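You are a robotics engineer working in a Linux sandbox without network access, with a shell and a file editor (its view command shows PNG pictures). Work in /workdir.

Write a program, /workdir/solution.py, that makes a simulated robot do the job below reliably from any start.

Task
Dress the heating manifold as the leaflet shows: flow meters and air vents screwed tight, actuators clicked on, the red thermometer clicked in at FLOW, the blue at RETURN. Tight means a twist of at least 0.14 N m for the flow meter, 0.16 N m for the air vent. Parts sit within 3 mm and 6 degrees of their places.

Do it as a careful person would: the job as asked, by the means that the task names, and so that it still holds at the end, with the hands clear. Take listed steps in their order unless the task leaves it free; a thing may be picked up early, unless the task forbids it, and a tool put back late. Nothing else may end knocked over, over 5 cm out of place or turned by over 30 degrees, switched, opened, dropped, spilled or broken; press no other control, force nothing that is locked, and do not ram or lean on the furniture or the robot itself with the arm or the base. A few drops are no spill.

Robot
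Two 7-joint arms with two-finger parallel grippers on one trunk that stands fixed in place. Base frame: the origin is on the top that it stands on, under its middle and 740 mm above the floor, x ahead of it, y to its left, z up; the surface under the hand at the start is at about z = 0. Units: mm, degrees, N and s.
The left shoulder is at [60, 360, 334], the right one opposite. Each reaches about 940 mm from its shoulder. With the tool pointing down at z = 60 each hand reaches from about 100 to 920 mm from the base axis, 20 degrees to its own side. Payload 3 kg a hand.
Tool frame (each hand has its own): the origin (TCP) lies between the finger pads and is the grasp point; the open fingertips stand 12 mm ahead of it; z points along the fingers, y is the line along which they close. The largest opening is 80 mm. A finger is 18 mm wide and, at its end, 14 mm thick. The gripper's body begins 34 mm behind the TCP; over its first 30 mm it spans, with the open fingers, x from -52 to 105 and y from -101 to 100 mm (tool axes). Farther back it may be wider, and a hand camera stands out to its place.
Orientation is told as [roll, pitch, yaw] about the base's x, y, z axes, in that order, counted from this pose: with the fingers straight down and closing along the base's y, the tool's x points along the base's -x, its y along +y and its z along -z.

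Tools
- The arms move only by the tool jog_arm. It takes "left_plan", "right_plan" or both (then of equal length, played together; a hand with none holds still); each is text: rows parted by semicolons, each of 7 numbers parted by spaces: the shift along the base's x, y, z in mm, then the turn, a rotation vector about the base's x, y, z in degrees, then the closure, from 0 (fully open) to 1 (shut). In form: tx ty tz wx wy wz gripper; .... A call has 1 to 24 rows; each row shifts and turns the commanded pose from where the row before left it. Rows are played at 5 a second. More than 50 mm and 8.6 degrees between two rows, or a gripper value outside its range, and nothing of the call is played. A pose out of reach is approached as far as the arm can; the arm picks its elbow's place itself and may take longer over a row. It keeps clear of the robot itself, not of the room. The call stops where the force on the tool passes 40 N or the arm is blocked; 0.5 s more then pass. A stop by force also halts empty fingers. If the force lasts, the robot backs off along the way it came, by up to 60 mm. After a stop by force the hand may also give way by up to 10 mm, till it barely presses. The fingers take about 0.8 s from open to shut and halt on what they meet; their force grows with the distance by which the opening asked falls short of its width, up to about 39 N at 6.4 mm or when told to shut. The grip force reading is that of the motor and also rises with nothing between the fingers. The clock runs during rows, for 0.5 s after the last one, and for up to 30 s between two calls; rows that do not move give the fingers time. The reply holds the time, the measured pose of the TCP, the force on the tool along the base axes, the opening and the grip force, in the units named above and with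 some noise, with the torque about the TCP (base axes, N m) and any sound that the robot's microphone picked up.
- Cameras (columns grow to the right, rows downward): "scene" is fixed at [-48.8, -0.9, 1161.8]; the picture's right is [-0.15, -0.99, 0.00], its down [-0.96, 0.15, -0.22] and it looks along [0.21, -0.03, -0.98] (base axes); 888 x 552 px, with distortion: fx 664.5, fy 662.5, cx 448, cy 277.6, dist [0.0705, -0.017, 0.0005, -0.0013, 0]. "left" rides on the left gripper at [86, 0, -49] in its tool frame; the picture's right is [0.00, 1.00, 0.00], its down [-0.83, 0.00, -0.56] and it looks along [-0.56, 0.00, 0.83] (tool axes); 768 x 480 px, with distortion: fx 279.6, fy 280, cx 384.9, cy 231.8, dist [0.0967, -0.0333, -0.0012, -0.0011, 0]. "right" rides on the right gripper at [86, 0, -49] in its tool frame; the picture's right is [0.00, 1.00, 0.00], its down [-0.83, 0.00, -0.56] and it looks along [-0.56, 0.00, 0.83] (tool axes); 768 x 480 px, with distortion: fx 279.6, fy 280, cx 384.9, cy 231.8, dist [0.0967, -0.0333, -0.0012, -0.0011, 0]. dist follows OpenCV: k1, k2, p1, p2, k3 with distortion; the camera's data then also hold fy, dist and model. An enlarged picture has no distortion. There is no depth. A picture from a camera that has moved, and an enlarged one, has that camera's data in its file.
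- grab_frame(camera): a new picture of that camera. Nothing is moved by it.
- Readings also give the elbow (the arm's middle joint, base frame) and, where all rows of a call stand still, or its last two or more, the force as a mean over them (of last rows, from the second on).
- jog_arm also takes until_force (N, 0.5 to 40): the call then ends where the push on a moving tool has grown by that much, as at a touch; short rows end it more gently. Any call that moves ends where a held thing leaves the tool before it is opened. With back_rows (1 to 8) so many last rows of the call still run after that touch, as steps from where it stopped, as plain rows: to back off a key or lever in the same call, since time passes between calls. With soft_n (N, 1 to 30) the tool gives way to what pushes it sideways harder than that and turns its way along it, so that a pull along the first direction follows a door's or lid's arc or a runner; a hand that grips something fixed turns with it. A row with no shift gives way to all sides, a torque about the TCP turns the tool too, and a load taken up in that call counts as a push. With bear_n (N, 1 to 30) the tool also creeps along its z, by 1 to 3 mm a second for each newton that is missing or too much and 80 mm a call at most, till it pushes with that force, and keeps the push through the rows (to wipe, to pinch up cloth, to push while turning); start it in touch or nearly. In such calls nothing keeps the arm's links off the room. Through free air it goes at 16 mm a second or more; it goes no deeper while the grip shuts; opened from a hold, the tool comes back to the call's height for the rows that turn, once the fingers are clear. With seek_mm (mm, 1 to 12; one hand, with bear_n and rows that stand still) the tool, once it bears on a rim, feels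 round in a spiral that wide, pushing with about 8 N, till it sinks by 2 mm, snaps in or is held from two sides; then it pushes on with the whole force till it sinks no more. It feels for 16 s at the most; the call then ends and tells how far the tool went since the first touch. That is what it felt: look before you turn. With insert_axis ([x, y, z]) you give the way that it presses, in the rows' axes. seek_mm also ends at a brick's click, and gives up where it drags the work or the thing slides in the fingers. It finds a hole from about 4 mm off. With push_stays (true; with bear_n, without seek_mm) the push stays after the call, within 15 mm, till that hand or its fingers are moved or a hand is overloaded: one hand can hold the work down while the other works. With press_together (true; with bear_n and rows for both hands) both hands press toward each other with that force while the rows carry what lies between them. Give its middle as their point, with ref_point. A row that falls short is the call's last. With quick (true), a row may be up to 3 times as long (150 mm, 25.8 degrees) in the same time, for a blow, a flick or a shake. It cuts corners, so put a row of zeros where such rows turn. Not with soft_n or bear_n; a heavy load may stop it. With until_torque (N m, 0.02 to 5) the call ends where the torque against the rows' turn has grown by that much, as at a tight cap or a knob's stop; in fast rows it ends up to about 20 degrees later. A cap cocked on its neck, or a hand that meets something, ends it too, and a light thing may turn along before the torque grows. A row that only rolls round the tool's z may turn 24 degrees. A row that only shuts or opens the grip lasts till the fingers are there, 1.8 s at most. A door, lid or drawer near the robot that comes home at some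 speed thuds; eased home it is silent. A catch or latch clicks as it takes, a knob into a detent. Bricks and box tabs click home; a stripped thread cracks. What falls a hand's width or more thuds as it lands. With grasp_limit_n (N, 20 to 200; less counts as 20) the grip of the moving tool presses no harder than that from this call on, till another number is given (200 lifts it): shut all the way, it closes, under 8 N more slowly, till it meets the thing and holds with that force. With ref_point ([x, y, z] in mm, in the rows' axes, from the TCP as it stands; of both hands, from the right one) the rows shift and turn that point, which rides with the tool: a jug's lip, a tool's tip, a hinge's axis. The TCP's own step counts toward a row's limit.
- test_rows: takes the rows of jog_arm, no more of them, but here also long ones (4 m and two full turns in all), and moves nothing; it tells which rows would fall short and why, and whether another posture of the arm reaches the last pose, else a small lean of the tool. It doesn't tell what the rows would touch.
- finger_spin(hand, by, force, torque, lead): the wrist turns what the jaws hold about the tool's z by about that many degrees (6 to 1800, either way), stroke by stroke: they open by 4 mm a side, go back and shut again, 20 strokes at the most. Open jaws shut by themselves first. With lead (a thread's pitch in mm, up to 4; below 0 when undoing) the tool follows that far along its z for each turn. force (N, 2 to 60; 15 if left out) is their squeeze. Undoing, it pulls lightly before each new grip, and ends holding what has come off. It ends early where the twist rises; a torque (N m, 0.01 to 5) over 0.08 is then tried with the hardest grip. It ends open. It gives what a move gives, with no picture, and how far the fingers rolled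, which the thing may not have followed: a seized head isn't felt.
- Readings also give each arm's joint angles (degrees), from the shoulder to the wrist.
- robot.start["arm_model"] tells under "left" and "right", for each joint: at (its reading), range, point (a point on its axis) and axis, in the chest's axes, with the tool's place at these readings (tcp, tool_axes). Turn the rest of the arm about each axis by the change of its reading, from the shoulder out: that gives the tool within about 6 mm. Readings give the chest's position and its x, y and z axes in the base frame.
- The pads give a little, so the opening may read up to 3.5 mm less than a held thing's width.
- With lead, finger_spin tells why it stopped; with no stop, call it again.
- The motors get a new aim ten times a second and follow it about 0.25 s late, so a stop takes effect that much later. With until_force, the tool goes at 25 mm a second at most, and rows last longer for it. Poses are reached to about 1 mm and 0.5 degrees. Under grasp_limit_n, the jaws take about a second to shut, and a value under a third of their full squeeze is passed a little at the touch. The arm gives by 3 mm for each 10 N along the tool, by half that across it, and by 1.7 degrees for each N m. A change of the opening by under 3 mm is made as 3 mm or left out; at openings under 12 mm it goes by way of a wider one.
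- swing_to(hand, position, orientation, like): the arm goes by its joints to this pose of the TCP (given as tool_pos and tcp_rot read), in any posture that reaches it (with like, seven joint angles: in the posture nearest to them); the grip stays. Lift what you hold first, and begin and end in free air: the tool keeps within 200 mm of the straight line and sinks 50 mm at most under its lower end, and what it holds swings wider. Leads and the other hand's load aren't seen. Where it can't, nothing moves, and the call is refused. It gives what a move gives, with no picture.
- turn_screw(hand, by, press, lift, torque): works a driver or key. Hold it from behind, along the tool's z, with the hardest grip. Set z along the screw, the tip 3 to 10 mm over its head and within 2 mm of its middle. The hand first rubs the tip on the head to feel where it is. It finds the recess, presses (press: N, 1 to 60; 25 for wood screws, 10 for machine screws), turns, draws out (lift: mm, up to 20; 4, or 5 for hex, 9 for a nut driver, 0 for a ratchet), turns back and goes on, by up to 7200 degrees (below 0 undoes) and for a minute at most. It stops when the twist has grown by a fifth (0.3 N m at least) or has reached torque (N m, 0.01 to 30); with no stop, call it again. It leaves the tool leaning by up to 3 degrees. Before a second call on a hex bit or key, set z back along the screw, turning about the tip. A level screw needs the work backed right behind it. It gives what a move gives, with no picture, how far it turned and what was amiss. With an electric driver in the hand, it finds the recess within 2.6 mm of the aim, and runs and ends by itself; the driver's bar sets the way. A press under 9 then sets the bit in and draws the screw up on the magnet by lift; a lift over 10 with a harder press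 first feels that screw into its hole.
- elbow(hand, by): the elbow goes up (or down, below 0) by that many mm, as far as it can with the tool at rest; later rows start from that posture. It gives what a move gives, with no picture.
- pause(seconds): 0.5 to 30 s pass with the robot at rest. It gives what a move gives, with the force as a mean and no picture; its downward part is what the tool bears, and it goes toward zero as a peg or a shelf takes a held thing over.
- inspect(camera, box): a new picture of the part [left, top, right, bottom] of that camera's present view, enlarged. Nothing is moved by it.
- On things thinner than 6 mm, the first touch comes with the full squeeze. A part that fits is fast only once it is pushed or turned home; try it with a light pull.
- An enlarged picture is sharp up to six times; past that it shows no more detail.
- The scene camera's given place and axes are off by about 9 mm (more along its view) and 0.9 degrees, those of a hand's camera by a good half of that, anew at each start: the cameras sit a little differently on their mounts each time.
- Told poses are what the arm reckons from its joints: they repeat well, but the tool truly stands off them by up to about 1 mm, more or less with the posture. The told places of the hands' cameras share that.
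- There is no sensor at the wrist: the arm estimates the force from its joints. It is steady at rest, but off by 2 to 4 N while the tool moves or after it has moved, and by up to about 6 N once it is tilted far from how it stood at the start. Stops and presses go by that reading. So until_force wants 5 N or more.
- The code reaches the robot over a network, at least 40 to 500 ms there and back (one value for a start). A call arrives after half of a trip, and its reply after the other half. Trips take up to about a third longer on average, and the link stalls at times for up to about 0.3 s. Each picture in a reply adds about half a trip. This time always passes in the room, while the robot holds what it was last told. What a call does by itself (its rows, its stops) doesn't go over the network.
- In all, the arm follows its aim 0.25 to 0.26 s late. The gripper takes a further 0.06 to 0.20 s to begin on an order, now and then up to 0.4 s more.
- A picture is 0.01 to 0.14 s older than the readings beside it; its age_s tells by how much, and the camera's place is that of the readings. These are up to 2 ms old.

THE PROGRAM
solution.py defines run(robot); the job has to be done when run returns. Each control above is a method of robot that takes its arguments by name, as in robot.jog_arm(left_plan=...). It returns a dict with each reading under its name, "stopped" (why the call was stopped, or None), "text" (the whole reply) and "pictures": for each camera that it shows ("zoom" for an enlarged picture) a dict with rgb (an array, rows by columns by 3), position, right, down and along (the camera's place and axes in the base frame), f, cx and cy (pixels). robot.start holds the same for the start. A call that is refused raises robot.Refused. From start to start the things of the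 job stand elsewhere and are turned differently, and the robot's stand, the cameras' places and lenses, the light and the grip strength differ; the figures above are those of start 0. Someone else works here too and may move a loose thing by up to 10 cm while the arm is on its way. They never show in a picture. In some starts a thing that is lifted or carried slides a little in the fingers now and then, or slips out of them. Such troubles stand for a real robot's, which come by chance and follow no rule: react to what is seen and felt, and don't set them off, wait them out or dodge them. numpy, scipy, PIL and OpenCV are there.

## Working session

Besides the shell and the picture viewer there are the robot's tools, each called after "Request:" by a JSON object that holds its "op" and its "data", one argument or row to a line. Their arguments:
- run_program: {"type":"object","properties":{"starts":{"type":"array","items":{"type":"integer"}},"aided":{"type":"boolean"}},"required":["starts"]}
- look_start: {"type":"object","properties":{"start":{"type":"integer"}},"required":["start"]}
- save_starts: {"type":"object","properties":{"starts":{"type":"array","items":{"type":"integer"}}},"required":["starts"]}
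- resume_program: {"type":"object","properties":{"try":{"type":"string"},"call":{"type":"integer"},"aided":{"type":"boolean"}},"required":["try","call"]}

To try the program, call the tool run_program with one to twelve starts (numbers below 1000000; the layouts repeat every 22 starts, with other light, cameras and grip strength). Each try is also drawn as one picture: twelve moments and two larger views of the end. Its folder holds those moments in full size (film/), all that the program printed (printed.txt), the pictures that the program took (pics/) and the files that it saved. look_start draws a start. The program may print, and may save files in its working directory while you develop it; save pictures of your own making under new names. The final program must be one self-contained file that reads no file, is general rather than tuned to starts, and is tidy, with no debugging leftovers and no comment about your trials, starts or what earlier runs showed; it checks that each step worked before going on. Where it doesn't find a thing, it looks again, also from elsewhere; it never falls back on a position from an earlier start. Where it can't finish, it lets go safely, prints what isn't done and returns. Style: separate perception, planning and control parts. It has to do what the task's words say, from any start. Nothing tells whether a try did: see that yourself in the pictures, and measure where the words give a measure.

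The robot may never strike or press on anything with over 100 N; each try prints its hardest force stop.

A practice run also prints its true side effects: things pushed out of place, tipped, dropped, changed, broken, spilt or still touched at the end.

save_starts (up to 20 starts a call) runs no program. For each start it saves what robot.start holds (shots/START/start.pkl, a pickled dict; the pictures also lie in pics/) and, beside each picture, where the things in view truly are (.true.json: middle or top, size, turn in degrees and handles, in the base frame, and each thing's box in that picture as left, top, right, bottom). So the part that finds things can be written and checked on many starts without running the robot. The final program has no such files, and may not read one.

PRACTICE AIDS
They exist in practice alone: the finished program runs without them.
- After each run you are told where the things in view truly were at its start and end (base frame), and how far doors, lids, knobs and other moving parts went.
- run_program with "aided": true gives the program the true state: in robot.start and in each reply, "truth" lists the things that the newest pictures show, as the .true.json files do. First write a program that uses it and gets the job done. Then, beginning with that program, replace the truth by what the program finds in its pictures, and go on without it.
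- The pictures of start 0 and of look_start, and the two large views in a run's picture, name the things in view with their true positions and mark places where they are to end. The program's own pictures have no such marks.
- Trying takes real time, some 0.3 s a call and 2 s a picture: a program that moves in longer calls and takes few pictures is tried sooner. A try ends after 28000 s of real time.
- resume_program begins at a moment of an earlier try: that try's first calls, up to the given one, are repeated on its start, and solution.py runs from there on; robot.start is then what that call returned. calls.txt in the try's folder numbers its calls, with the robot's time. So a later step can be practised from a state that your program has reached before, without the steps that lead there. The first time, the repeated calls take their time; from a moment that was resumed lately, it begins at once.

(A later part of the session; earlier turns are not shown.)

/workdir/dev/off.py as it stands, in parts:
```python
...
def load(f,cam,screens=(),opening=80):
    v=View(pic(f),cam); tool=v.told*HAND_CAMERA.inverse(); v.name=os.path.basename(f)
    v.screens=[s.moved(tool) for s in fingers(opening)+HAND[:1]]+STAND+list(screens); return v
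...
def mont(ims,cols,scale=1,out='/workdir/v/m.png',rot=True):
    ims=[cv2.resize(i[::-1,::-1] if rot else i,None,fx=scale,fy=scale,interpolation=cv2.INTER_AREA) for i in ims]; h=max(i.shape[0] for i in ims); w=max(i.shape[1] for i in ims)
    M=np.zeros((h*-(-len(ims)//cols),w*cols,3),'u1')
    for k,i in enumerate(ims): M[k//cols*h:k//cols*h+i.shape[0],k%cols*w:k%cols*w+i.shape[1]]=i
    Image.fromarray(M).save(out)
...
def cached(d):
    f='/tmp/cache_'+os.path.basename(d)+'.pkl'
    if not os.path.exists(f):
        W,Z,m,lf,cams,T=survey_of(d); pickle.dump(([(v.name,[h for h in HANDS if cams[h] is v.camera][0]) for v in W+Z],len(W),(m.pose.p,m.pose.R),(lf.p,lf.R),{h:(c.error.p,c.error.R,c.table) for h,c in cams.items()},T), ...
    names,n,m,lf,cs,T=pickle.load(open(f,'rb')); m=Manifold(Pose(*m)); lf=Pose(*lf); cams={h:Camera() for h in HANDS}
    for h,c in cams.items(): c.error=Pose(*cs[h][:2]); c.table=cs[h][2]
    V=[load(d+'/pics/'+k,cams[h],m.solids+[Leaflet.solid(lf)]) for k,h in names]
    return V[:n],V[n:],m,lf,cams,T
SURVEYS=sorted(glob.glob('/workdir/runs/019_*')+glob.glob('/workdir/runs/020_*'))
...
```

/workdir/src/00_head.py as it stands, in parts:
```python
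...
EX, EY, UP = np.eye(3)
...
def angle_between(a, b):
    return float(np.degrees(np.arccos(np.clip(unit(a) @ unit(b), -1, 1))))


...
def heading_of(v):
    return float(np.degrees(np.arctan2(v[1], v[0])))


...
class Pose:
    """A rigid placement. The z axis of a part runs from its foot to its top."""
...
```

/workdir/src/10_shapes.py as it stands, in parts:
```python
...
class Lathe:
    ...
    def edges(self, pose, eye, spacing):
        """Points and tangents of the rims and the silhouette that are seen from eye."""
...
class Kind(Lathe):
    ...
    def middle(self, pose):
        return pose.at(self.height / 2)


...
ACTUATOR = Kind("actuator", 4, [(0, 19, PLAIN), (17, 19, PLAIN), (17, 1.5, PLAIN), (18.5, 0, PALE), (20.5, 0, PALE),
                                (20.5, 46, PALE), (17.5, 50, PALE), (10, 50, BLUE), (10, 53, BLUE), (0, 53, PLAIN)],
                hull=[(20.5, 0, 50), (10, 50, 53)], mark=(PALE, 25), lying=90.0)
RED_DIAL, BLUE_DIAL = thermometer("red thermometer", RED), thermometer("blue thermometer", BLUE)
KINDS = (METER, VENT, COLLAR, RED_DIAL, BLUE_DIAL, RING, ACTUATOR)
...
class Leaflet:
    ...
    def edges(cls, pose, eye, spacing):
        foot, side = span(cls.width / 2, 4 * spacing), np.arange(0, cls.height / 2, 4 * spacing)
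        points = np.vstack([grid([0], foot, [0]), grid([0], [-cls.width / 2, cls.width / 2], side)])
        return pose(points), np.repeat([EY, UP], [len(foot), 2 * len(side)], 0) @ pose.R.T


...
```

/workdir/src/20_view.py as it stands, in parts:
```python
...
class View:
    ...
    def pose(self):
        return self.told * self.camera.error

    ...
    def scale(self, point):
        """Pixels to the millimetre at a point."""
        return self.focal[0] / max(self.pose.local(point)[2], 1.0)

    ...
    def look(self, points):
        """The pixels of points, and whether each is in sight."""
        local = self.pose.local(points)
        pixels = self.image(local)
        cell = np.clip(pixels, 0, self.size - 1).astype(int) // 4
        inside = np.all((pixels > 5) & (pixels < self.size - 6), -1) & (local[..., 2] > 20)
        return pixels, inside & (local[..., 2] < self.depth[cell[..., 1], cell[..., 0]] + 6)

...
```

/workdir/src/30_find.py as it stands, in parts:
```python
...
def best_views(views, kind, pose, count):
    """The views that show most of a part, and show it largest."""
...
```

```bash
cd /workdir && cat src/60_arm.py src/70_crew.py dev/off.py dev/eval_find.py dev/t_survey.py dev/mk.sh
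```

```text
# ======================================================================================
# Control
# ======================================================================================

STILL = np.zeros(6)


class Trouble(Exception):
    """A step did not go as planned."""


class Link:
    """Passes calls to the robot and keeps its newest readings."""

    def __init__(self, robot):
        self.robot = robot
        self.readings = dict(robot.start)

    def __call__(self, name, **arguments):
        try:
            reply = getattr(self.robot, name)(**arguments)
        except self.robot.Refused as refusal:
            raise Trouble(f"{name} was refused: {refusal}") from None
        if "time" in reply:
            self.readings = reply
        return reply


class Arm:
    """One arm with its gripper and its camera."""

    def __init__(self, link, side):
        self.link, self.side, self.camera = link, side, Camera()
        start = link.robot.start
        chest = Pose(start["chest position"], np.transpose(start["chest axes"]))
        self.chain = Chain(start["arm_model"][side], chest)
        self.closure = float(np.clip(1 - self.width / 80, 0, 1))

    def _read(self, name):
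        return np.array(self.link.readings[f"{self.side}_{name}"], float)

    @property
    def pose(self):
        R = Rotation.from_euler("xyz", self._read("tcp_rot"), degrees=True).as_matrix()
        return Pose(self._read("tool_pos"), R @ TOOL_DOWN)

    @property
    def joints(self):
        return self._read("joint angles")

    @property
    def width(self):
        return float(self._read("grip_width"))

    @property
    def force(self):
        return self._read("wrist_force")

    def _plan(self, rows):
        text = ";".join(" ".join(f"{value:.3f}" for value in (*row, self.closure)) for row in rows)
        return {f"{self.side}_plan": text}

    def jog(self, rows, **options):
        return self.link("jog_arm", **self._plan(rows), **options)

    def _offset(self, target):
        pose = self.pose
        return np.r_[target.p - pose.p, turn_vector(target.R @ pose.R.T)]

    def line(self, target, step=30.0, **options):
        """Moves straight to a pose; returns the last reply."""
        while True:
            offset = self._offset(target)
            count = max(1, int(np.ceil(max(np.linalg.norm(offset[:3]) / step, np.linalg.norm(offset[3:]) / 8))))
            before = self.pose
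            reply = self.jog([offset / count] * min(count, 23) + [np.zeros(6)], **options)
            if count <= 23 or reply["stopped"] or np.linalg.norm(self.pose.p - before.p) < step:
                return reply

    def is_at(self, target, distance, angle):
        offset = self._offset(target)
        return np.linalg.norm(offset[:3]) < distance and np.linalg.norm(offset[3:]) < angle

    def swing(self, q):
        target = self.chain.forward(q)[0]
        rpy = Rotation.from_matrix(target.R @ TOOL_DOWN.T).as_euler("xyz", degrees=True)
        reply = self.link("swing_to", hand=self.side, position=target.p.round(2).tolist(),
                          orientation=rpy.round(3).tolist(), like=np.round(q, 1).tolist())
        if not self.is_at(target, 10, 5):
            raise Trouble(f"the {self.side} arm stopped on its way: {reply['stopped']}")

    def set_opening(self, width):
        self.closure = float(np.clip(1 - width / 80, 0, 1))
        return self.jog([STILL] * 2)

    def _view(self, picture, screens):
        return View(picture, self.camera, [solid.moved(self.pose) for solid in fingers(self.width)] + screens)

    def picture(self, screens):
        return self._view(self.link("grab_frame", camera=self.side)["pictures"][self.side], screens)

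    def close_up(self, point, radius, screens):
        """An enlarged picture of a ball round a point."""
        lens = self._view(self.link.robot.start["pictures"][self.side], [])
        local = (self.pose * HAND_CAMERA * self.camera.error).local(point)
        half = np.minimum(lens.focal[0] * radius / max(local[2], 20) * np.array([1.6, 1]), lens.size / 2)
        middle = np.clip(lens.image(local), half, lens.size - half)
        box = np.round(np.r_[middle - half, middle + half]).astype(int).tolist()
        return self._view(self.link("inspect", camera=self.side, box=box)["pictures"]["zoom"], screens)


class Crew:
    """The two arms in their world: moving through free air and looking about."""

    SURVEY = {"left": ((170, 330), (-30, 330), (-50, 120), (170, 110)),
              "right": ((170, -480), (-20, -480), (-50, -230), (170, -220))}

    def __init__(self, robot):
        self.link = Link(robot)
        self.arms = {side: Arm(self.link, side) for side in HANDS}
        self.world = World({side: arm.chain for side, arm in self.arms.items()})
        self.note_postures()

    def note_postures(self):
        self.world.joints = {side: arm.joints for side, arm in self.arms.items()}

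    def body(self, arm):
        return hand_points(round(arm.width))

    def travel(self, arm, goal):
        self.note_postures()
        stops = Router(self.world, arm.side, self.body(arm)).route(arm.joints, goal)
        if stops is None:
            raise Trouble(f"the {arm.side} arm finds no free way")
        for q in stops:
            arm.swing(q)
        self.note_postures()

    def park(self, arm):
        goal = self.world.parked(arm.side)
        if np.abs(arm.joints - goal).max() > 8:
            self.travel(arm, goal)

    def screens(self, arm):
        return self.world.furniture() + self.world.arm_solids(other(arm.side))

    def face(self, arm, target, distance, heading, lean):
        """Brings a hand camera to look at a point; tells whether it got there."""
        options = vantages(self.world, arm.side, target, distance, heading, lean, self.body(arm))
        for q in itertools.islice(options, 3):
            try:
                self.travel(arm, q)
            except Trouble:
                continue
            arm.jog([STILL])
            return True
        return False

    def survey(self):
        world = self.world
        scene = View(self.link.robot.start["pictures"]["scene"], Camera())
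        learn_table(scene.camera, [scene])
        world.manifold = find_manifold([scene])
        views, near = [], []
        for side, way in (("left", -1), ("right", 1)):
            arm, own = self.arms[side], []
            self.park(self.arms[other(side)])
            for place in self.SURVEY[side]:
                if self.face(arm, world.manifold.pose([*place, 0]), 330, 0, 3):
                    own.append(arm.picture(self.screens(arm)))
            middle = world.manifold.pose(Manifold.MIDDLE)
            for heading, radius in ((0, 125), (90, 160), (170, 125)):
                if self.face(arm, middle, 250, way * heading, 24):
                    own.append(arm.picture(self.screens(arm)))
                    near.append(arm.close_up(middle, radius, self.screens(arm)))
            learn_table(arm.camera, own)
            views += own
        return views, near


"""offline helpers"""
import glob,json,os,pickle,time,sys
from PIL import Image
exec(''.join(open(f).read() for f in sorted(glob.glob('/workdir/src/[0-8]*.py'))))
np.set_printoptions(precision=2,suppress=True,linewidth=170)
def pic(f):
    j=json.load(open(f[:-4]+'.json')); j['rgb']=np.array(Image.open(f).convert('RGB')); return j
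def load(f,cam,screens=(),opening=80):
    v=View(pic(f),cam); tool=v.told*HAND_CAMERA.inverse(); v.name=os.path.basename(f)
    v.screens=[s.moved(tool) for s in fingers(opening)+HAND[:1]]+STAND+list(screens); return v
def draw(v,bodies,solids=(),gamma=.8,up=1):
    im=(255*(v.rgb/255.)**gamma).astype('u1'); im=cv2.resize(im,None,fx=up,fy=up,interpolation=cv2.INTER_CUBIC)
    def dots(P,col):
        px,seen=v.look(P)
        for u in (px[seen]+.5)*up-.5: cv2.circle(im,(int(u[0]*16),int(u[1]*16)),10,col,-1,cv2.LINE_AA,4)
    for shape,pose in bodies: dots(shape.edges(pose,v.pose.p,max(1,3/up/v.scale(pose.p)))[0],(0,255,0))
    for s in solids:
        P=s.surface(4); L=np.abs(s.pose.local(P))/s.half
        dots(P[(((L>.999).sum(1)>=2) if not s.cylinder else (L[:,2]>.999)&(np.hypot(L[:,0],L[:,1])>.99))&(P[:,2]>-1)],(255,0,255))
    return im
def mont(ims,cols,scale=1,out='/workdir/v/m.png',rot=True):
    ims=[cv2.resize(i[::-1,::-1] if rot else i,None,fx=scale,fy=scale,interpolation=cv2.INTER_AREA) for i in ims]; h=max(i.shape[0] for i in ims); w=max(i.shape[1] for i in ims)
    M=np.zeros((h*-(-len(ims)//cols),w*cols,3),'u1')
    for k,i in enumerate(ims): M[k//cols*h:k//cols*h+i.shape[0],k%cols*w:k%cols*w+i.shape[1]]=i
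    Image.fromarray(M).save(out)
def start(n): return pickle.load(open(f'/workdir/shots/{n}/start.pkl','rb'))
class Fake:
    """kinematic stand-in for the robot"""
    class Refused(Exception): pass
    def __init__(s,n):
        s.start=start(n); s.r={k:v for k,v in s.start.items() if k not in('pictures','arm_model')}; s.n=0
        s.ch={h:Chain(s.start['arm_model'][h],Pose(s.start['chest position'],np.transpose(s.start['chest axes']))) for h in HANDS}
    def swing_to(s,hand,position,orientation,like):
        s.n+=1; s.r=dict(s.r); s.r.update({hand+'_tool_pos':position,hand+'_tcp_rot':orientation,hand+'_joint angles':like}); return s.r
    def jog_arm(s,**k): return s.r
    def grab_frame(s,camera): print('   pic',camera,np.round(s.r[camera+'_tool_pos']),np.round(s.r[camera+'_tcp_rot']),np.round(s.r[camera+'_joint angles']),s.n); return {'pictures':s.start['pictures']}
    def inspect(s,camera,box): return {'pictures':{'zoom':s.start['pictures'][camera]}}
def survey_of(d):
    """calibrated views of a survey run"""
    cams={h:Camera() for h in HANDS}; W=[];Z=[]; last=None
    for f in sorted(glob.glob(d+'/pics/*.png')):
        k=f[:-4].split('_')[-1]
        if '/000_' in f or k=='scene': continue
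        if k=='zoom': Z.append(load(f,cams[last]))
        else: last=k; W.append(load(f,cams[k]))
    Z=Z[:-1]
    for h in HANDS: learn_table(cams[h],[v for v in W if v.camera is cams[h]])
    m0=find_manifold(W); ms={h:calibrate(c,[v for v in W+Z if v.camera is c],m0) for h,c in cams.items()}
    for h in HANDS: cams[h].m=ms[h]
    a,b=ms.values(); m=Manifold(Pose((a.pose.p+b.pose.p)/2,turn(UP*(heading_of(a.pose.R[:,0]+b.pose.R[:,0])))))
    for v in W+Z: v.screens+=m.solids; v.__dict__.pop('depth',None)
    lf=find_leaflet(W,m)
    for v in W+Z: v.screens.append(Leaflet.solid(lf)); v.__dict__.pop('depth',None)
    return W,Z,m,lf,cams,pickle.load(open(d+'/truth.pkl','rb'))
def cached(d):
    f='/tmp/cache_'+os.path.basename(d)+'.pkl'
    if not os.path.exists(f):
        W,Z,m,lf,cams,T=survey_of(d); pickle.dump(([(v.name,[h for h in HANDS if cams[h] is v.camera][0]) for v in W+Z],len(W),(m.pose.p,m.pose.R),(lf.p,lf.R),{h:(c.error.p,c.error.R,c.table) for h,c in cams.items()},T),open(f,'wb'))
    names,n,m,lf,cs,T=pickle.load(open(f,'rb')); m=Manifold(Pose(*m)); lf=Pose(*lf); cams={h:Camera() for h in HANDS}
    for h,c in cams.items(): c.error=Pose(*cs[h][:2]); c.table=cs[h][2]
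    V=[load(d+'/pics/'+k,cams[h],m.solids+[Leaflet.solid(lf)]) for k,h in names]
    return V[:n],V[n:],m,lf,cams,T
SURVEYS=sorted(glob.glob('/workdir/runs/019_*')+glob.glob('/workdir/runs/020_*'))
def truth_error(kind,pose,T):
    c=[t for t in T if kind.name in t['name']]
    if not c: return None
    t=min(c,key=lambda t:np.linalg.norm(kind.middle(pose)-t['centre'])); d=kind.middle(pose)-t['centre']
    return d,angle_between(pose.axis,direction(t['yaw'],t['tilt']))
exec(open('/workdir/dev/off.py').read())
from multiprocessing import Pool
def one(d):
    W,Z,m,lf,cams,T=cached(d); t=time.time()
    F=find_parts(W+Z,m,KINDS,m.pose([30,-10,0]),(400,650),.3); o=f'{os.path.basename(d)} {time.time()-t:.0f}s leaflet {m.pose.local(lf.p)[:2].round()} '
    keep=[]
    for k in KINDS:
        L=[f for f in F if f[1] is k]; o+=' | '+k.name.split()[-1 if 'ther' not in k.name else 0][:4]
        for i,(s,_,p) in enumerate(L):
            e=truth_error(k,p,T); bad=e and k not in (VENT,) and (np.linalg.norm(e[0])>3 or e[1]>5)
            o+=(' %d' if i<k.count else ' (%d)')%(s*100)+('!%d,%d'%(np.linalg.norm(e[0]),e[1]) if bad and i<k.count else '')+('t%d'%angle_between(p.axis,UP) if 'ther' in k.name else '')
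            if i<k.count: keep.append((k.name,p.p,p.R))
        if len(L)<k.count: o+=' MISSING'
    pickle.dump(keep,open('/tmp/found_'+os.path.basename(d)+'.pkl','wb'))
    return o
cv2.setNumThreads(1)
with Pool(2) as p:
    for o in p.imap(one,[d for d in SURVEYS if len(sys.argv)<2 or d.split('start')[1] in sys.argv]): print(o,flush=True)
import pickle,time
np.set_printoptions(precision=1,suppress=True,linewidth=200)
def run(robot):
    truth={}; call=Link.__call__
    def spy(self,name,**k):
        try: r=call(self,name,**k)
        except Trouble as e: print(e); raise
        for t in r.get('truth',[]): truth.setdefault((t['name'],tuple(t['centre'])),t)
        if r.get('stopped'): print(name,r['stopped'])
        return r
    Link.__call__=spy
    c=Crew(robot); t=time.time(); v,n=c.survey(); print(len(v),len(n),round(time.time()-t),round(time.process_time()))
    a=c.arms['right']; a.close_up(c.world.manifold.pose([330,-44,130]),60,[])
    pickle.dump(list(truth.values()),open('truth.pkl','wb'))
#!/bin/bash
# mk.sh tail.py : library parts plus a tail -> solution.py
cd /workdir; cat src/[0-8]*.py "$@" > solution.py; python3 -m py_compile solution.py
```

```bash
cd /workdir && OMP_NUM_THREADS=1 python3 - <<'E'
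exec(open('/workdir/dev/off.py').read())
d=SURVEYS[0]; print(d)
W,Z,m,lf,cams,T=cached(d)
for t in T: print({k:v for k,v in t.items() if k!='box'})
F=pickle.load(open('/tmp/found_'+os.path.basename(d)+'.pkl','rb'))
for n,p,R in F:
    k=[k for k in KINDS if k.name==n][0]; P=Pose(p,R); print(n,k.middle(P),round(heading_of(P.axis)),round(angle_between(P.axis,UP),1))
E
```

```text
/workdir/runs/019_start20
{'name': 'locking collar', 'centre': [75.0, -61.0, 8.0], 'size': [34.0, 34.0, 16.0], 'yaw': -60.0, 'tilt': 0, 'foot_top_z': [0.0, 16.0]}
{'name': 'adapter ring', 'centre': [440.0, -525.0, 6.0], 'size': [33.0, 33.0, 11.0], 'yaw': 131.0, 'tilt': 0, 'foot_top_z': [0.0, 11.0]}
{'name': 'locking collar', 'centre': [354.0, 300.0, 8.0], 'size': [34.0, 34.0, 16.0], 'yaw': 40.0, 'tilt': 0, 'foot_top_z': [0.0, 16.0]}
{'name': 'adapter ring', 'centre': [188.0, -213.0, 6.0], 'size': [33.0, 33.0, 11.0], 'yaw': -103.0, 'tilt': 0, 'foot_top_z': [0.0, 11.0]}
{'name': 'locking collar', 'centre': [102.0, 139.0, 8.0], 'size': [34.0, 34.0, 16.0], 'yaw': 72.0, 'tilt': 0, 'foot_top_z': [0.0, 16.0]}
{'name': 'adapter ring', 'centre': [200.0, -432.0, 6.0], 'size': [33.0, 33.0, 11.0], 'yaw': -69.0, 'tilt': 0, 'foot_top_z': [0.0, 11.0]}
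{'name': 'locking collar', 'centre': [551.0, 153.0, 8.0], 'size': [34.0, 34.0, 16.0], 'yaw': 82.0, 'tilt': 0, 'foot_top_z': [0.0, 16.0]}
{'name': 'adapter ring', 'centre': [170.0, -491.0, 6.0], 'size': [33.0, 33.0, 11.0], 'yaw': -87.0, 'tilt': 0, 'foot_top_z': [0.0, 11.0]}
{'name': 'flow meter', 'centre': [306.0, 102.0, 11.0], 'size': [24.0, 24.0, 56.0], 'yaw': -171.0, 'tilt': 97, 'foot_top_z': [-4.0, 26.0]}
{'name': 'valve actuator', 'centre': [339.0, -360.0, 21.0], 'size': [41.0, 41.0, 53.0], 'yaw': -94.0, 'tilt': 90, 'foot_top_z': [0.0, 41.0]}
{'name': 'flow meter', 'centre': [248.0, 154.0, 11.0], 'size': [24.0, 24.0, 56.0], 'yaw': -166.0, 'tilt': 97, 'foot_top_z': [-4.0, 26.0]}
{'name': 'valve actuator', 'centre': [329.0, -451.0, 21.0], 'size': [41.0, 41.0, 53.0], 'yaw': -140.0, 'tilt': 90, 'foot_top_z': [0.0, 41.0]}
{'name': 'flow meter', 'centre': [392.0, 133.0, 28.0], 'size': [24.0, 24.0, 56.0], 'yaw': -111.0, 'tilt': 0, 'foot_top_z': [0.0, 56.0]}
{'name': 'valve actuator', 'centre': [430.0, -380.0, 21.0], 'size': [41.0, 41.0, 53.0], 'yaw': -41.0, 'tilt': 90, 'foot_top_z': [0.0, 41.0]}
{'name': 'flow meter', 'centre': [468.0, 133.0, 11.0], 'size': [24.0, 24.0, 56.0], 'yaw': -88.0, 'tilt': 97, 'foot_top_z': [-4.0, 26.0]}
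{'name': 'valve actuator', 'centre': [588.0, -436.0, 21.0], 'size': [41.0, 41.0, 53.0], 'yaw': -131.0, 'tilt': 90, 'foot_top_z': [0.0, 41.0]}
flow meter [305.14 100.94  10.84] -171 96.6
flow meter [247.12 153.67  10.88] -167 96.6
flow meter [467.74 132.54  11.05] -88 96.7
flow meter [391.11 132.52  28.53] -45 0.1
air vent [ 461.43 -159.21   27.82] 135 0.3
air vent [ 439.27 -247.32   17.09] -133 90.1
locking collar [352.8  299.09   8.47] -150 0.1
locking collar [550.95 152.52   8.1 ] 63 0.1
locking collar [ 74.42 -61.9    8.72] 130 0.0
locking collar [100.97 138.48   7.78] 20 0.1
red thermometer [460.2  -91.31  22.32] 16 0.1
blue thermometer [462.1   14.11  14.08] 93 49.2
adapter ring [ 440.25 -522.97    5.59] -102 0.0
adapter ring [ 170.02 -490.05    5.96] 80 0.2
adapter ring [ 199.75 -430.83    6.41] -44 0.1
adapter ring [ 187.38 -211.44    5.26] 31 0.1
actuator [ 594.55 -435.54   20.56] 15 90.0
actuator [ 329.36 -450.13   20.39] 168 89.8
actuator [ 338.5  -360.1    20.76] -137 90.0
actuator [ 429.65 -379.5    21.09] -90 90.0
```

```bash
cd /workdir && cat >> dev/off.py <<'E'
def found(d):
    return [([k for k in KINDS if k.name==n][0],Pose(p,R)) for n,p,R in pickle.load(open('/tmp/found_'+os.path.basename(d)+'.pkl','rb'))]
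def crop(v,k,P,size=200,r=55,dots=True):
    c=k.middle(P); u=v.look(c[None])[0][0]; h=r*v.scale(c); up=size/2/h
    A=np.array([[up,0,size/2-up*u[0]],[0,up,size/2-up*u[1]]])
    im=cv2.warpAffine((255*(v.rgb/255.)**.8).astype('u1'),A,(size,size),flags=cv2.INTER_CUBIC)
    if dots:
        px,seen=v.look(k.edges(P,v.pose.p,r*8/size)[0])
        for w in px[seen]@A[:,:2].T+A[:,2]: cv2.circle(im,(int(w[0]*16),int(w[1]*16)),8,(0,255,0),-1,cv2.LINE_AA,4)
    return im
E
OMP_NUM_THREADS=1 python3 - <<'E'
exec(open('/workdir/dev/off.py').read())
d=SURVEYS[0]; print(d)
W,Z,m,lf,cams,T=cached(d)
ims=[]
for k,P in found(d):
    if k in (ACTUATOR,RED_DIAL,BLUE_DIAL):
        B=best_views(W+Z,k,P,4); B=(B+B+B+B)[:4]
        ims+=[crop(v,k,P,220) for v in B]
mont(ims,8)
E
```

```text
/workdir/runs/019_start20
```

View /workdir/v/m.png

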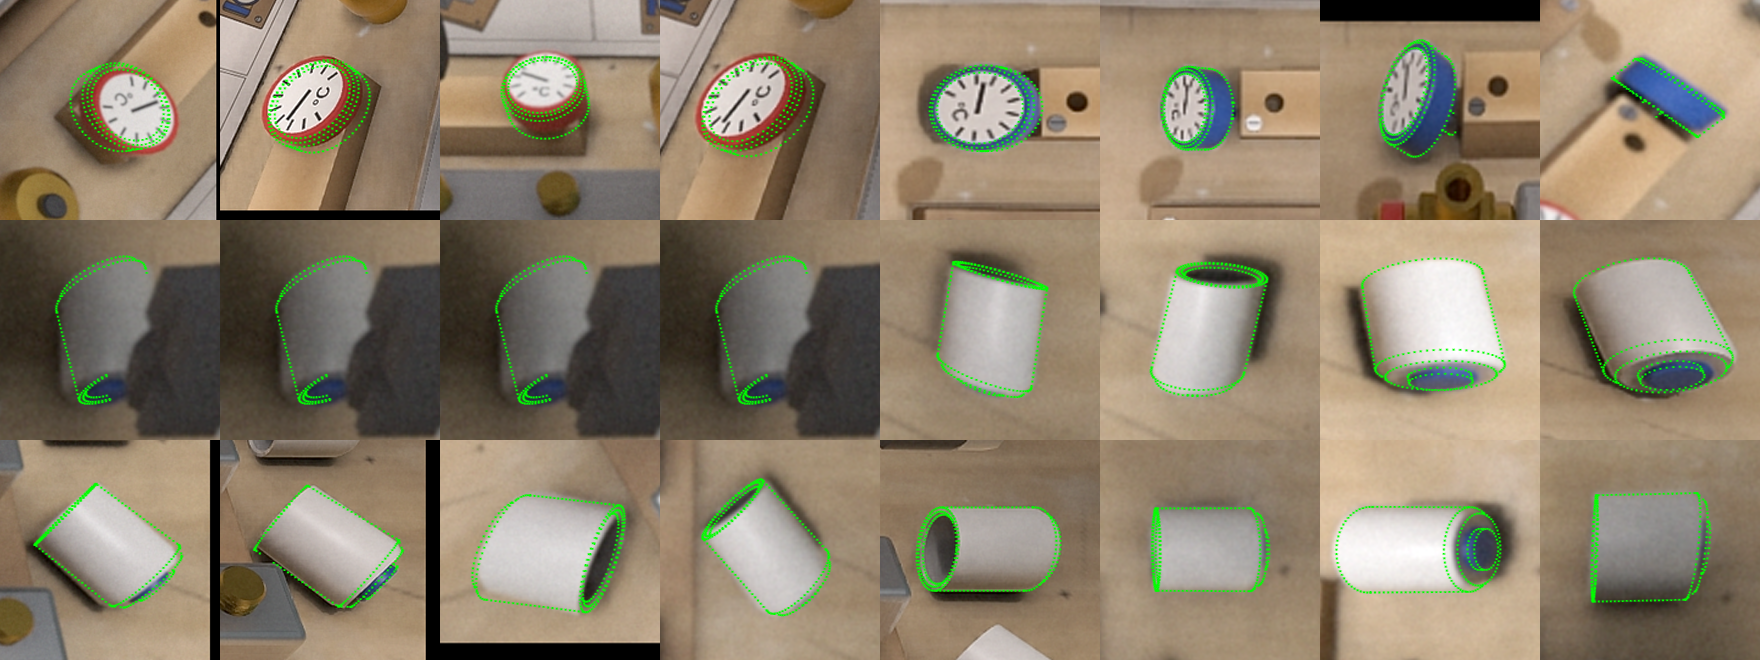

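```bash
cd /workdir && cat dev/fit0.py | head -50; python3 - <<'E'
import json,glob
seen={}
for f in sorted(glob.glob('/workdir/shots/*/pics/*.true.json')+glob.glob('/workdir/shots/*/*.true.json')):
    j=json.load(open(f)); L=j if isinstance(j,list) else j.get('things',j)
    for t in L:
        if any(w in t['name'] for w in ('thermo','vent','rack')):
            print(f.split('/')[3],f.split('/')[-1][4:9],{k:v for k,v in t.items() if k!='box'})
E
```

```text
import sys; sys.path.insert(0,'dev')
from meas import *
exec(open('src/00_head.py').read()); exec(open('src/10_shapes.py').read())
def match(p,P,T,reach):
    if not hasattr(p,'L'): p.L=cv2.GaussianBlur(np.log(p.rgb.astype('f4')+12)@np.array([[.2,.4,.1],[1,-1,0],[0,1,-1]],'f4').T,(0,0),1.2)
    z=(P-p.c)@p.A[:,2]; uv=p.proj(P); t=unit(p.proj(P+.1*T)-uv); n=t[:,::-1]*[1,-1]; k=p.K[0,0]/z
    ok=(z>20)&(uv[:,0]>8)&(uv[:,0]<760)&(uv[:,1]>8)&(uv[:,1]<472)
    if ok.sum()<10: return None
    P,uv,n,t,k=P[ok],uv[ok],n[ok],t[ok],k[ok]
    m=int(np.ceil(reach*k.mean()/.5))+2; s=np.arange(-m,m+1)*.5; prof=0
    for a in (-.4,0,.4):
        q=(uv[:,None]+n[:,None]*s[:,None]+(t*k[:,None]*a)[:,None]).astype('f4'); prof=prof+cv2.remap(p.L,q[...,0],q[...,1],cv2.INTER_LINEAR,borderMode=cv2.BORDER_REPLICATE)/3
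    g=np.linalg.norm(prof[:,2:]-prof[:,:-2],axis=2); s=s[1:-1]
    pk=(g[:,1:-1]>=g[:,2:])&(g[:,1:-1]>g[:,:-2]); sc=np.minimum(g[:,1:-1],.3)*pk*np.exp(-.5*(s[1:-1]/(reach*k[:,None]*.7))**2)
    i=sc.argmax(1)+1; r=np.arange(len(i)); a,b,c=g[r,i-1],g[r,i],g[r,i+1]
    off=s[i]+.25*(a-c)/np.minimum(a-2*b+c,-1e-9); good=sc.max(1)>.012
    return P[good],n[good],(uv+n*off[:,None])[good],k[good]
def fit(make,x0,pics,sig,reaches=(2,1.2,.7,.5,.4,.4),dcam=None):
    # make(x)-> list of (outline,pose); shape parameters handled by moving each sample with its nearest vertex
    x=np.array(x0,float); x0=x.copy()
    for reach in reaches:
        M=[]; bodies=make(x)
        if dcam is not None:
            for p in pics: p.set(x[dcam])
        for bi,(o,pose) in enumerate(bodies):
            L=Lathe(o)
            for p in pics:
                uv=p.proj(pose.p)[0]
                if not(-300<uv[0]<1068 and -300<uv[1]<780): continue
                m=match(p,*L.edges(pose,p.c,1.),reach)
                if m is None or not len(m[0]): continue
                q=pose.local(m[0]); rh=np.c_[np.hypot(q[:,0],q[:,1]),q[:,2]]; phi=np.arctan2(q[:,1],q[:,0])
                t=np.clip(np.einsum('ijk,jk->ij',rh[:,None]-L.rh,L.step)/np.maximum(L.length**2,1e-9),0,1)
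                j=np.linalg.norm(L.rh+t[...,None]*L.step-rh[:,None],axis=2).argmin(1); M.append((bi,p,j,t[np.arange(len(j)),j],phi,m))
        def res(x):
            b=make(x); o=[]
            if dcam is not None:
                for p in pics: p.set(x[dcam])
            for bi,p,j,t,phi,m in M:
                rh=np.array([c[:2] for c in b[bi][0]],float); rh=rh[j]+t[:,None]*(np.roll(rh,-1,0)-rh)[j]
                o.append(np.sum((p.proj(b[bi][1](Lathe._points(rh[:,0],rh[:,1],phi)))-m[2])*m[1],1)/m[3])
            return np.r_[np.concatenate(o),(x-x0)/sig*.2]
        r=least_squares(res,x,loss='cauchy',f_scale=reach/2.5,max_nfev=8); x=r.x
    print('n',len(r.fun),'med',np.median(abs(r.fun)).round(3)); return x
def draw(p,bodies):
    im=(255*(p.rgb/255.)**.7).astype('u1')
    for o,pose in bodies:
        for u in p.proj(Lathe(o).edges(pose,p.c,1.)[0]):
            if abs(u).max()<2000: cv2.circle(im,(int(u[0]*16),int(u[1]*16)),16,(0,255,0),-1,cv2.LINE_AA,4)
    return im
1 left. {'name': 'air vent', 'centre': [404.0, -194.0, 27.0], 'size': [32.0, 32.0, 54.0], 'yaw': -75.0, 'tilt': 0, 'foot_top_z': [0.0, 54.0]}
1 right {'name': 'air vent', 'centre': [404.0, -194.0, 27.0], 'size': [32.0, 32.0, 54.0], 'yaw': -75.0, 'tilt': 0, 'foot_top_z': [0.0, 54.0]}
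1 scene {'name': 'air vent', 'centre': [404.0, -194.0, 27.0], 'size': [32.0, 32.0, 54.0], 'yaw': -75.0, 'tilt': 0, 'foot_top_z': [0.0, 54.0]}
14 left. {'name': 'air vent', 'centre': [492.0, -163.0, 27.0], 'size': [32.0, 32.0, 54.0], 'yaw': -95.0, 'tilt': 0, 'foot_top_z': [0.0, 54.0]}
14 left. {'name': 'red thermometer', 'centre': [465.0, -93.0, 22.0], 'size': [40.0, 40.0, 32.0], 'yaw': -90.0, 'tilt': 0, 'foot_top_z': [6.0, 38.0]}
14 right {'name': 'air vent', 'centre': [492.0, -163.0, 27.0], 'size': [32.0, 32.0, 54.0], 'yaw': -95.0, 'tilt': 0, 'foot_top_z': [0.0, 54.0]}
14 right {'name': 'red thermometer', 'centre': [465.0, -93.0, 22.0], 'size': [40.0, 40.0, 32.0], 'yaw': -90.0, 'tilt': 0, 'foot_top_z': [6.0, 38.0]}
14 scene {'name': 'air vent', 'centre': [492.0, -163.0, 27.0], 'size': [32.0, 32.0, 54.0], 'yaw': -95.0, 'tilt': 0, 'foot_top_z': [0.0, 54.0]}
14 scene {'name': 'red thermometer', 'centre': [465.0, -93.0, 22.0], 'size': [40.0, 40.0, 32.0], 'yaw': -90.0, 'tilt': 0, 'foot_top_z': [6.0, 38.0]}
16 left. {'name': 'air vent', 'centre': [476.0, -101.0, 27.0], 'size': [32.0, 32.0, 54.0], 'yaw': -89.0, 'tilt': 0, 'foot_top_z': [0.0, 54.0]}
16 left. {'name': 'red thermometer', 'centre': [465.0, 7.0, 22.0], 'size': [40.0, 40.0, 32.0], 'yaw': -90.0, 'tilt': 0, 'foot_top_z': [6.0, 38.0]}
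16 left. {'name': 'air vent', 'centre': [457.0, -166.0, 27.0], 'size': [32.0, 32.0, 54.0], 'yaw': -97.0, 'tilt': 0, 'foot_top_z': [0.0, 54.0]}
16 right {'name': 'air vent', 'centre': [476.0, -101.0, 27.0], 'size': [32.0, 32.0, 54.0], 'yaw': -89.0, 'tilt': 0, 'foot_top_z': [0.0, 54.0]}
16 right {'name': 'red thermometer', 'centre': [465.0, 7.0, 22.0], 'size': [40.0, 40.0, 32.0], 'yaw': -90.0, 'tilt': 0, 'foot_top_z': [6.0, 38.0]}
16 right {'name': 'air vent', 'centre': [457.0, -166.0, 27.0], 'size': [32.0, 32.0, 54.0], 'yaw': -97.0, 'tilt': 0, 'foot_top_z': [0.0, 54.0]}
16 scene {'name': 'air vent', 'centre': [476.0, -101.0, 27.0], 'size': [32.0, 32.0, 54.0], 'yaw': -89.0, 'tilt': 0, 'foot_top_z': [0.0, 54.0]}
16 scene {'name': 'red thermometer', 'centre': [465.0, 7.0, 22.0], 'size': [40.0, 40.0, 32.0], 'yaw': -90.0, 'tilt': 0, 'foot_top_z': [6.0, 38.0]}
16 scene {'name': 'air vent', 'centre': [457.0, -166.0, 27.0], 'size': [32.0, 32.0, 54.0], 'yaw': -97.0, 'tilt': 0, 'foot_top_z': [0.0, 54.0]}
17 left. {'name': 'air vent', 'centre': [473.0, -221.0, 27.0], 'size': [32.0, 32.0, 54.0], 'yaw': -100.0, 'tilt': 0, 'foot_top_z': [0.0, 54.0]}
17 left. {'name': 'red thermometer', 'centre': [465.0, -93.0, 22.0], 'size': [40.0, 40.0, 32.0], 'yaw': -90.0, 'tilt': 0, 'foot_top_z': [6.0, 38.0]}
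17 left. {'name': 'air vent', 'centre': [474.0, -313.0, 16.0], 'size': [32.0, 32.0, 54.0], 'yaw': -144.0, 'tilt': 90, 'foot_top_z': [0.0, 32.0]}
17 left. {'name': 'blue thermometer', 'centre': [465.0, -17.0, 22.0], 'size': [40.0, 40.0, 32.0], 'yaw': -90.0, 'tilt': 0, 'foot_top_z': [6.0, 38.0]}
17 right {'name': 'air vent', 'centre': [473.0, -221.0, 27.0], 'size': [32.0, 32.0, 54.0], 'yaw': -100.0, 'tilt': 0, 'foot_top_z': [0.0, 54.0]}
17 right {'name': 'red thermometer', 'centre': [465.0, -93.0, 22.0], 'size': [40.0, 40.0, 32.0], 'yaw': -90.0, 'tilt': 0, 'foot_top_z': [6.0, 38.0]}
17 right {'name': 'air vent', 'centre': [474.0, -313.0, 16.0], 'size': [32.0, 32.0, 54.0], 'yaw': -144.0, 'tilt': 90, 'foot_top_z': [0.0, 32.0]}
17 right {'name': 'blue thermometer', 'centre': [465.0, -17.0, 22.0], 'size': [40.0, 40.0, 32.0], 'yaw': -90.0, 'tilt': 0, 'foot_top_z': [6.0, 38.0]}
17 scene {'name': 'air vent', 'centre': [473.0, -221.0, 27.0], 'size': [32.0, 32.0, 54.0], 'yaw': -100.0, 'tilt': 0, 'foot_top_z': [0.0, 54.0]}
17 scene {'name': 'red thermometer', 'centre': [465.0, -93.0, 22.0], 'size': [40.0, 40.0, 32.0], 'yaw': -90.0, 'tilt': 0, 'foot_top_z': [6.0, 38.0]}
17 scene {'name': 'air vent', 'centre': [474.0, -313.0, 16.0], 'size': [32.0, 32.0, 54.0], 'yaw': -144.0, 'tilt': 90, 'foot_top_z': [0.0, 32.0]}
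17 scene {'name': 'blue thermometer', 'centre': [465.0, -17.0, 22.0], 'size': [40.0, 40.0, 32.0], 'yaw': -90.0, 'tilt': 0, 'foot_top_z': [6.0, 38.0]}
21 left. {'name': 'air vent', 'centre': [486.0, -152.0, 27.0], 'size': [32.0, 32.0, 54.0], 'yaw': -95.0, 'tilt': 0, 'foot_top_z': [0.0, 54.0]}
21 left. {'name': 'red thermometer', 'centre': [465.0, -93.0, 22.0], 'size': [40.0, 40.0, 32.0], 'yaw': -90.0, 'tilt': 0, 'foot_top_z': [6.0, 38.0]}
21 right {'name': 'air vent', 'centre': [486.0, -152.0, 27.0], 'size': [32.0, 32.0, 54.0], 'yaw': -95.0, 'tilt': 0, 'foot_top_z': [0.0, 54.0]}
21 right {'name': 'red thermometer', 'centre': [465.0, -93.0, 22.0], 'size': [40.0, 40.0, 32.0], 'yaw': -90.0, 'tilt': 0, 'foot_top_z': [6.0, 38.0]}
21 scene {'name': 'air vent', 'centre': [486.0, -152.0, 27.0], 'size': [32.0, 32.0, 54.0], 'yaw': -95.0, 'tilt': 0, 'foot_top_z': [0.0, 54.0]}
21 scene {'name': 'red thermometer', 'centre': [465.0, -93.0, 22.0], 'size': [40.0, 40.0, 32.0], 'yaw': -90.0, 'tilt': 0, 'foot_top_z': [6.0, 38.0]}
23 left. {'name': 'air vent', 'centre': [404.0, -194.0, 27.0], 'size': [32.0, 32.0, 54.0], 'yaw': -75.0, 'tilt': 0, 'foot_top_z': [0.0, 54.0]}
23 right {'name': 'air vent', 'centre': [404.0, -194.0, 27.0], 'size': [32.0, 32.0, 54.0], 'yaw': -75.0, 'tilt': 0, 'foot_top_z': [0.0, 54.0]}
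23 scene {'name': 'air vent', 'centre': [404.0, -194.0, 27.0], 'size': [32.0, 32.0, 54.0], 'yaw': -75.0, 'tilt': 0, 'foot_top_z': [0.0, 54.0]}
24 left. {'name': 'air vent', 'centre': [483.0, -160.0, 16.0], 'size': [32.0, 32.0, 54.0], 'yaw': -26.0, 'tilt': 90, 'foot_top_z': [0.0, 32.0]}
24 right {'name': 'air vent', 'centre': [483.0, -160.0, 16.0], 'size': [32.0, 32.0, 54.0], 'yaw': -26.0, 'tilt': 90, 'foot_top_z': [0.0, 32.0]}
24 scene {'name': 'air vent', 'centre': [483.0, -160.0, 16.0], 'size': [32.0, 32.0, 54.0], 'yaw': -26.0, 'tilt': 90, 'foot_top_z': [0.0, 32.0]}
25 left. {'name': 'air vent', 'centre': [474.0, 0.0, 16.0], 'size': [32.0, 32.0, 54.0], 'yaw': 45.0, 'tilt': 90, 'foot_top_z': [0.0, 32.0]}
25 left. {'name': 'red thermometer', 'centre': [465.0, 107.0, 22.0], 'size': [40.0, 40.0, 32.0], 'yaw': -90.0, 'tilt': 0, 'foot_top_z': [6.0, 38.0]}
25 right {'name': 'air vent', 'centre': [474.0, 0.0, 16.0], 'size': [32.0, 32.0, 54.0], 'yaw': 45.0, 'tilt': 90, 'foot_top_z': [0.0, 32.0]}
25 right {'name': 'red thermometer', 'centre': [465.0, 107.0, 22.0], 'size': [40.0, 40.0, 32.0], 'yaw': -90.0, 'tilt': 0, 'foot_top_z': [6.0, 38.0]}
25 scene {'name': 'air vent', 'centre': [474.0, 0.0, 16.0], 'size': [32.0, 32.0, 54.0], 'yaw': 45.0, 'tilt': 90, 'foot_top_z': [0.0, 32.0]}
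25 scene {'name': 'red thermometer', 'centre': [465.0, 107.0, 22.0], 'size': [40.0, 40.0, 32.0], 'yaw': -90.0, 'tilt': 0, 'foot_top_z': [6.0, 38.0]}
26 left. {'name': 'air vent', 'centre': [477.0, -208.0, 27.0], 'size': [32.0, 32.0, 54.0], 'yaw': -98.0, 'tilt': 0, 'foot_top_z': [0.0, 54.0]}
26 right {'name': 'air vent', 'centre': [477.0, -208.0, 27.0], 'size': [32.0, 32.0, 54.0], 'yaw': -98.0, 'tilt': 0, 'foot_top_z': [0.0, 54.0]}
26 scene {'name': 'air vent', 'centre': [477.0, -208.0, 27.0], 'size': [32.0, 32.0, 54.0], 'yaw': -98.0, 'tilt': 0, 'foot_top_z': [0.0, 54.0]}
27 left. {'name': 'air vent', 'centre': [487.0, -130.0, 27.0], 'size': [32.0, 32.0, 54.0], 'yaw': -85.0, 'tilt': 0, 'foot_top_z': [0.0, 54.0]}
27 right {'name': 'air vent', 'centre': [487.0, -130.0, 27.0], 'size': [32.0, 32.0, 54.0], 'yaw': -85.0, 'tilt': 0, 'foot_top_z': [0.0, 54.0]}
27 scene {'name': 'air vent', 'centre': [487.0, -130.0, 27.0], 'size': [32.0, 32.0, 54.0], 'yaw': -85.0, 'tilt': 0, 'foot_top_z': [0.0, 54.0]}
3 left. {'name': 'air vent', 'centre': [474.0, 0.0, 16.0], 'size': [32.0, 32.0, 54.0], 'yaw': 45.0, 'tilt': 90, 'foot_top_z': [0.0, 32.0]}
3 left. {'name': 'red thermometer', 'centre': [465.0, 107.0, 22.0], 'size': [40.0, 40.0, 32.0], 'yaw': -90.0, 'tilt': 0, 'foot_top_z': [6.0, 38.0]}
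3 right {'name': 'air vent', 'centre': [474.0, 0.0, 16.0], 'size': [32.0, 32.0, 54.0], 'yaw': 45.0, 'tilt': 90, 'foot_top_z': [0.0, 32.0]}
3 right {'name': 'red thermometer', 'centre': [465.0, 107.0, 22.0], 'size': [40.0, 40.0, 32.0], 'yaw': -90.0, 'tilt': 0, 'foot_top_z': [6.0, 38.0]}
3 scene {'name': 'air vent', 'centre': [474.0, 0.0, 16.0], 'size': [32.0, 32.0, 54.0], 'yaw': 45.0, 'tilt': 90, 'foot_top_z': [0.0, 32.0]}
3 scene {'name': 'red thermometer', 'centre': [465.0, 107.0, 22.0], 'size': [40.0, 40.0, 32.0], 'yaw': -90.0, 'tilt': 0, 'foot_top_z': [6.0, 38.0]}
31 left. {'name': 'air vent', 'centre': [471.0, -182.0, 16.0], 'size': [32.0, 32.0, 54.0], 'yaw': -76.0, 'tilt': 90, 'foot_top_z': [0.0, 32.0]}
31 left. {'name': 'red thermometer', 'centre': [465.0, -93.0, 22.0], 'size': [40.0, 40.0, 32.0], 'yaw': -90.0, 'tilt': 0, 'foot_top_z': [6.0, 38.0]}
31 left. {'name': 'air vent', 'centre': [450.0, -289.0, 27.0], 'size': [32.0, 32.0, 54.0], 'yaw': -92.0, 'tilt': 0, 'foot_top_z': [0.0, 54.0]}
31 right {'name': 'air vent', 'centre': [471.0, -182.0, 16.0], 'size': [32.0, 32.0, 54.0], 'yaw': -76.0, 'tilt': 90, 'foot_top_z': [0.0, 32.0]}
31 right {'name': 'red thermometer', 'centre': [465.0, -93.0, 22.0], 'size': [40.0, 40.0, 32.0], 'yaw': -90.0, 'tilt': 0, 'foot_top_z': [6.0, 38.0]}
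31 right {'name': 'air vent', 'centre': [450.0, -289.0, 27.0], 'size': [32.0, 32.0, 54.0], 'yaw': -92.0, 'tilt': 0, 'foot_top_z': [0.0, 54.0]}
31 scene {'name': 'air vent', 'centre': [471.0, -182.0, 16.0], 'size': [32.0, 32.0, 54.0], 'yaw': -76.0, 'tilt': 90, 'foot_top_z': [0.0, 32.0]}
31 scene {'name': 'red thermometer', 'centre': [465.0, -93.0, 22.0], 'size': [40.0, 40.0, 32.0], 'yaw': -90.0, 'tilt': 0, 'foot_top_z': [6.0, 38.0]}
31 scene {'name': 'air vent', 'centre': [450.0, -289.0, 27.0], 'size': [32.0, 32.0, 54.0], 'yaw': -92.0, 'tilt': 0, 'foot_top_z': [0.0, 54.0]}
32 left. {'name': 'air vent', 'centre': [474.0, 26.0, 16.0], 'size': [32.0, 32.0, 54.0], 'yaw': 8.0, 'tilt': 90, 'foot_top_z': [0.0, 32.0]}
32 right {'name': 'air vent', 'centre': [474.0, 26.0, 16.0], 'size': [32.0, 32.0, 54.0], 'yaw': 8.0, 'tilt': 90, 'foot_top_z': [0.0, 32.0]}
32 scene {'name': 'air vent', 'centre': [474.0, 26.0, 16.0], 'size': [32.0, 32.0, 54.0], 'yaw': 8.0, 'tilt': 90, 'foot_top_z': [0.0, 32.0]}
35 left. {'name': 'air vent', 'centre': [464.0, -164.0, 27.0], 'size': [32.0, 32.0, 54.0], 'yaw': -58.0, 'tilt': 0, 'foot_top_z': [0.0, 54.0]}
35 right {'name': 'air vent', 'centre': [464.0, -164.0, 27.0], 'size': [32.0, 32.0, 54.0], 'yaw': -58.0, 'tilt': 0, 'foot_top_z': [0.0, 54.0]}
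35 scene {'name': 'air vent', 'centre': [464.0, -164.0, 27.0], 'size': [32.0, 32.0, 54.0], 'yaw': -58.0, 'tilt': 0, 'foot_top_z': [0.0, 54.0]}
39 left. {'name': 'air vent', 'centre': [473.0, -221.0, 27.0], 'size': [32.0, 32.0, 54.0], 'yaw': -100.0, 'tilt': 0, 'foot_top_z': [0.0, 54.0]}
39 right {'name': 'air vent', 'centre': [473.0, -221.0, 27.0], 'size': [32.0, 32.0, 54.0], 'yaw': -100.0, 'tilt': 0, 'foot_top_z': [0.0, 54.0]}
39 scene {'name': 'air vent', 'centre': [473.0, -221.0, 27.0], 'size': [32.0, 32.0, 54.0], 'yaw': -100.0, 'tilt': 0, 'foot_top_z': [0.0, 54.0]}
5 left. {'name': 'air vent', 'centre': [487.0, -130.0, 27.0], 'size': [32.0, 32.0, 54.0], 'yaw': -85.0, 'tilt': 0, 'foot_top_z': [0.0, 54.0]}
5 right {'name': 'air vent', 'centre': [487.0, -130.0, 27.0], 'size': [32.0, 32.0, 54.0], 'yaw': -85.0, 'tilt': 0, 'foot_top_z': [0.0, 54.0]}
5 scene {'name': 'air vent', 'centre': [487.0, -130.0, 27.0], 'size': [32.0, 32.0, 54.0], 'yaw': -85.0, 'tilt': 0, 'foot_top_z': [0.0, 54.0]}
```

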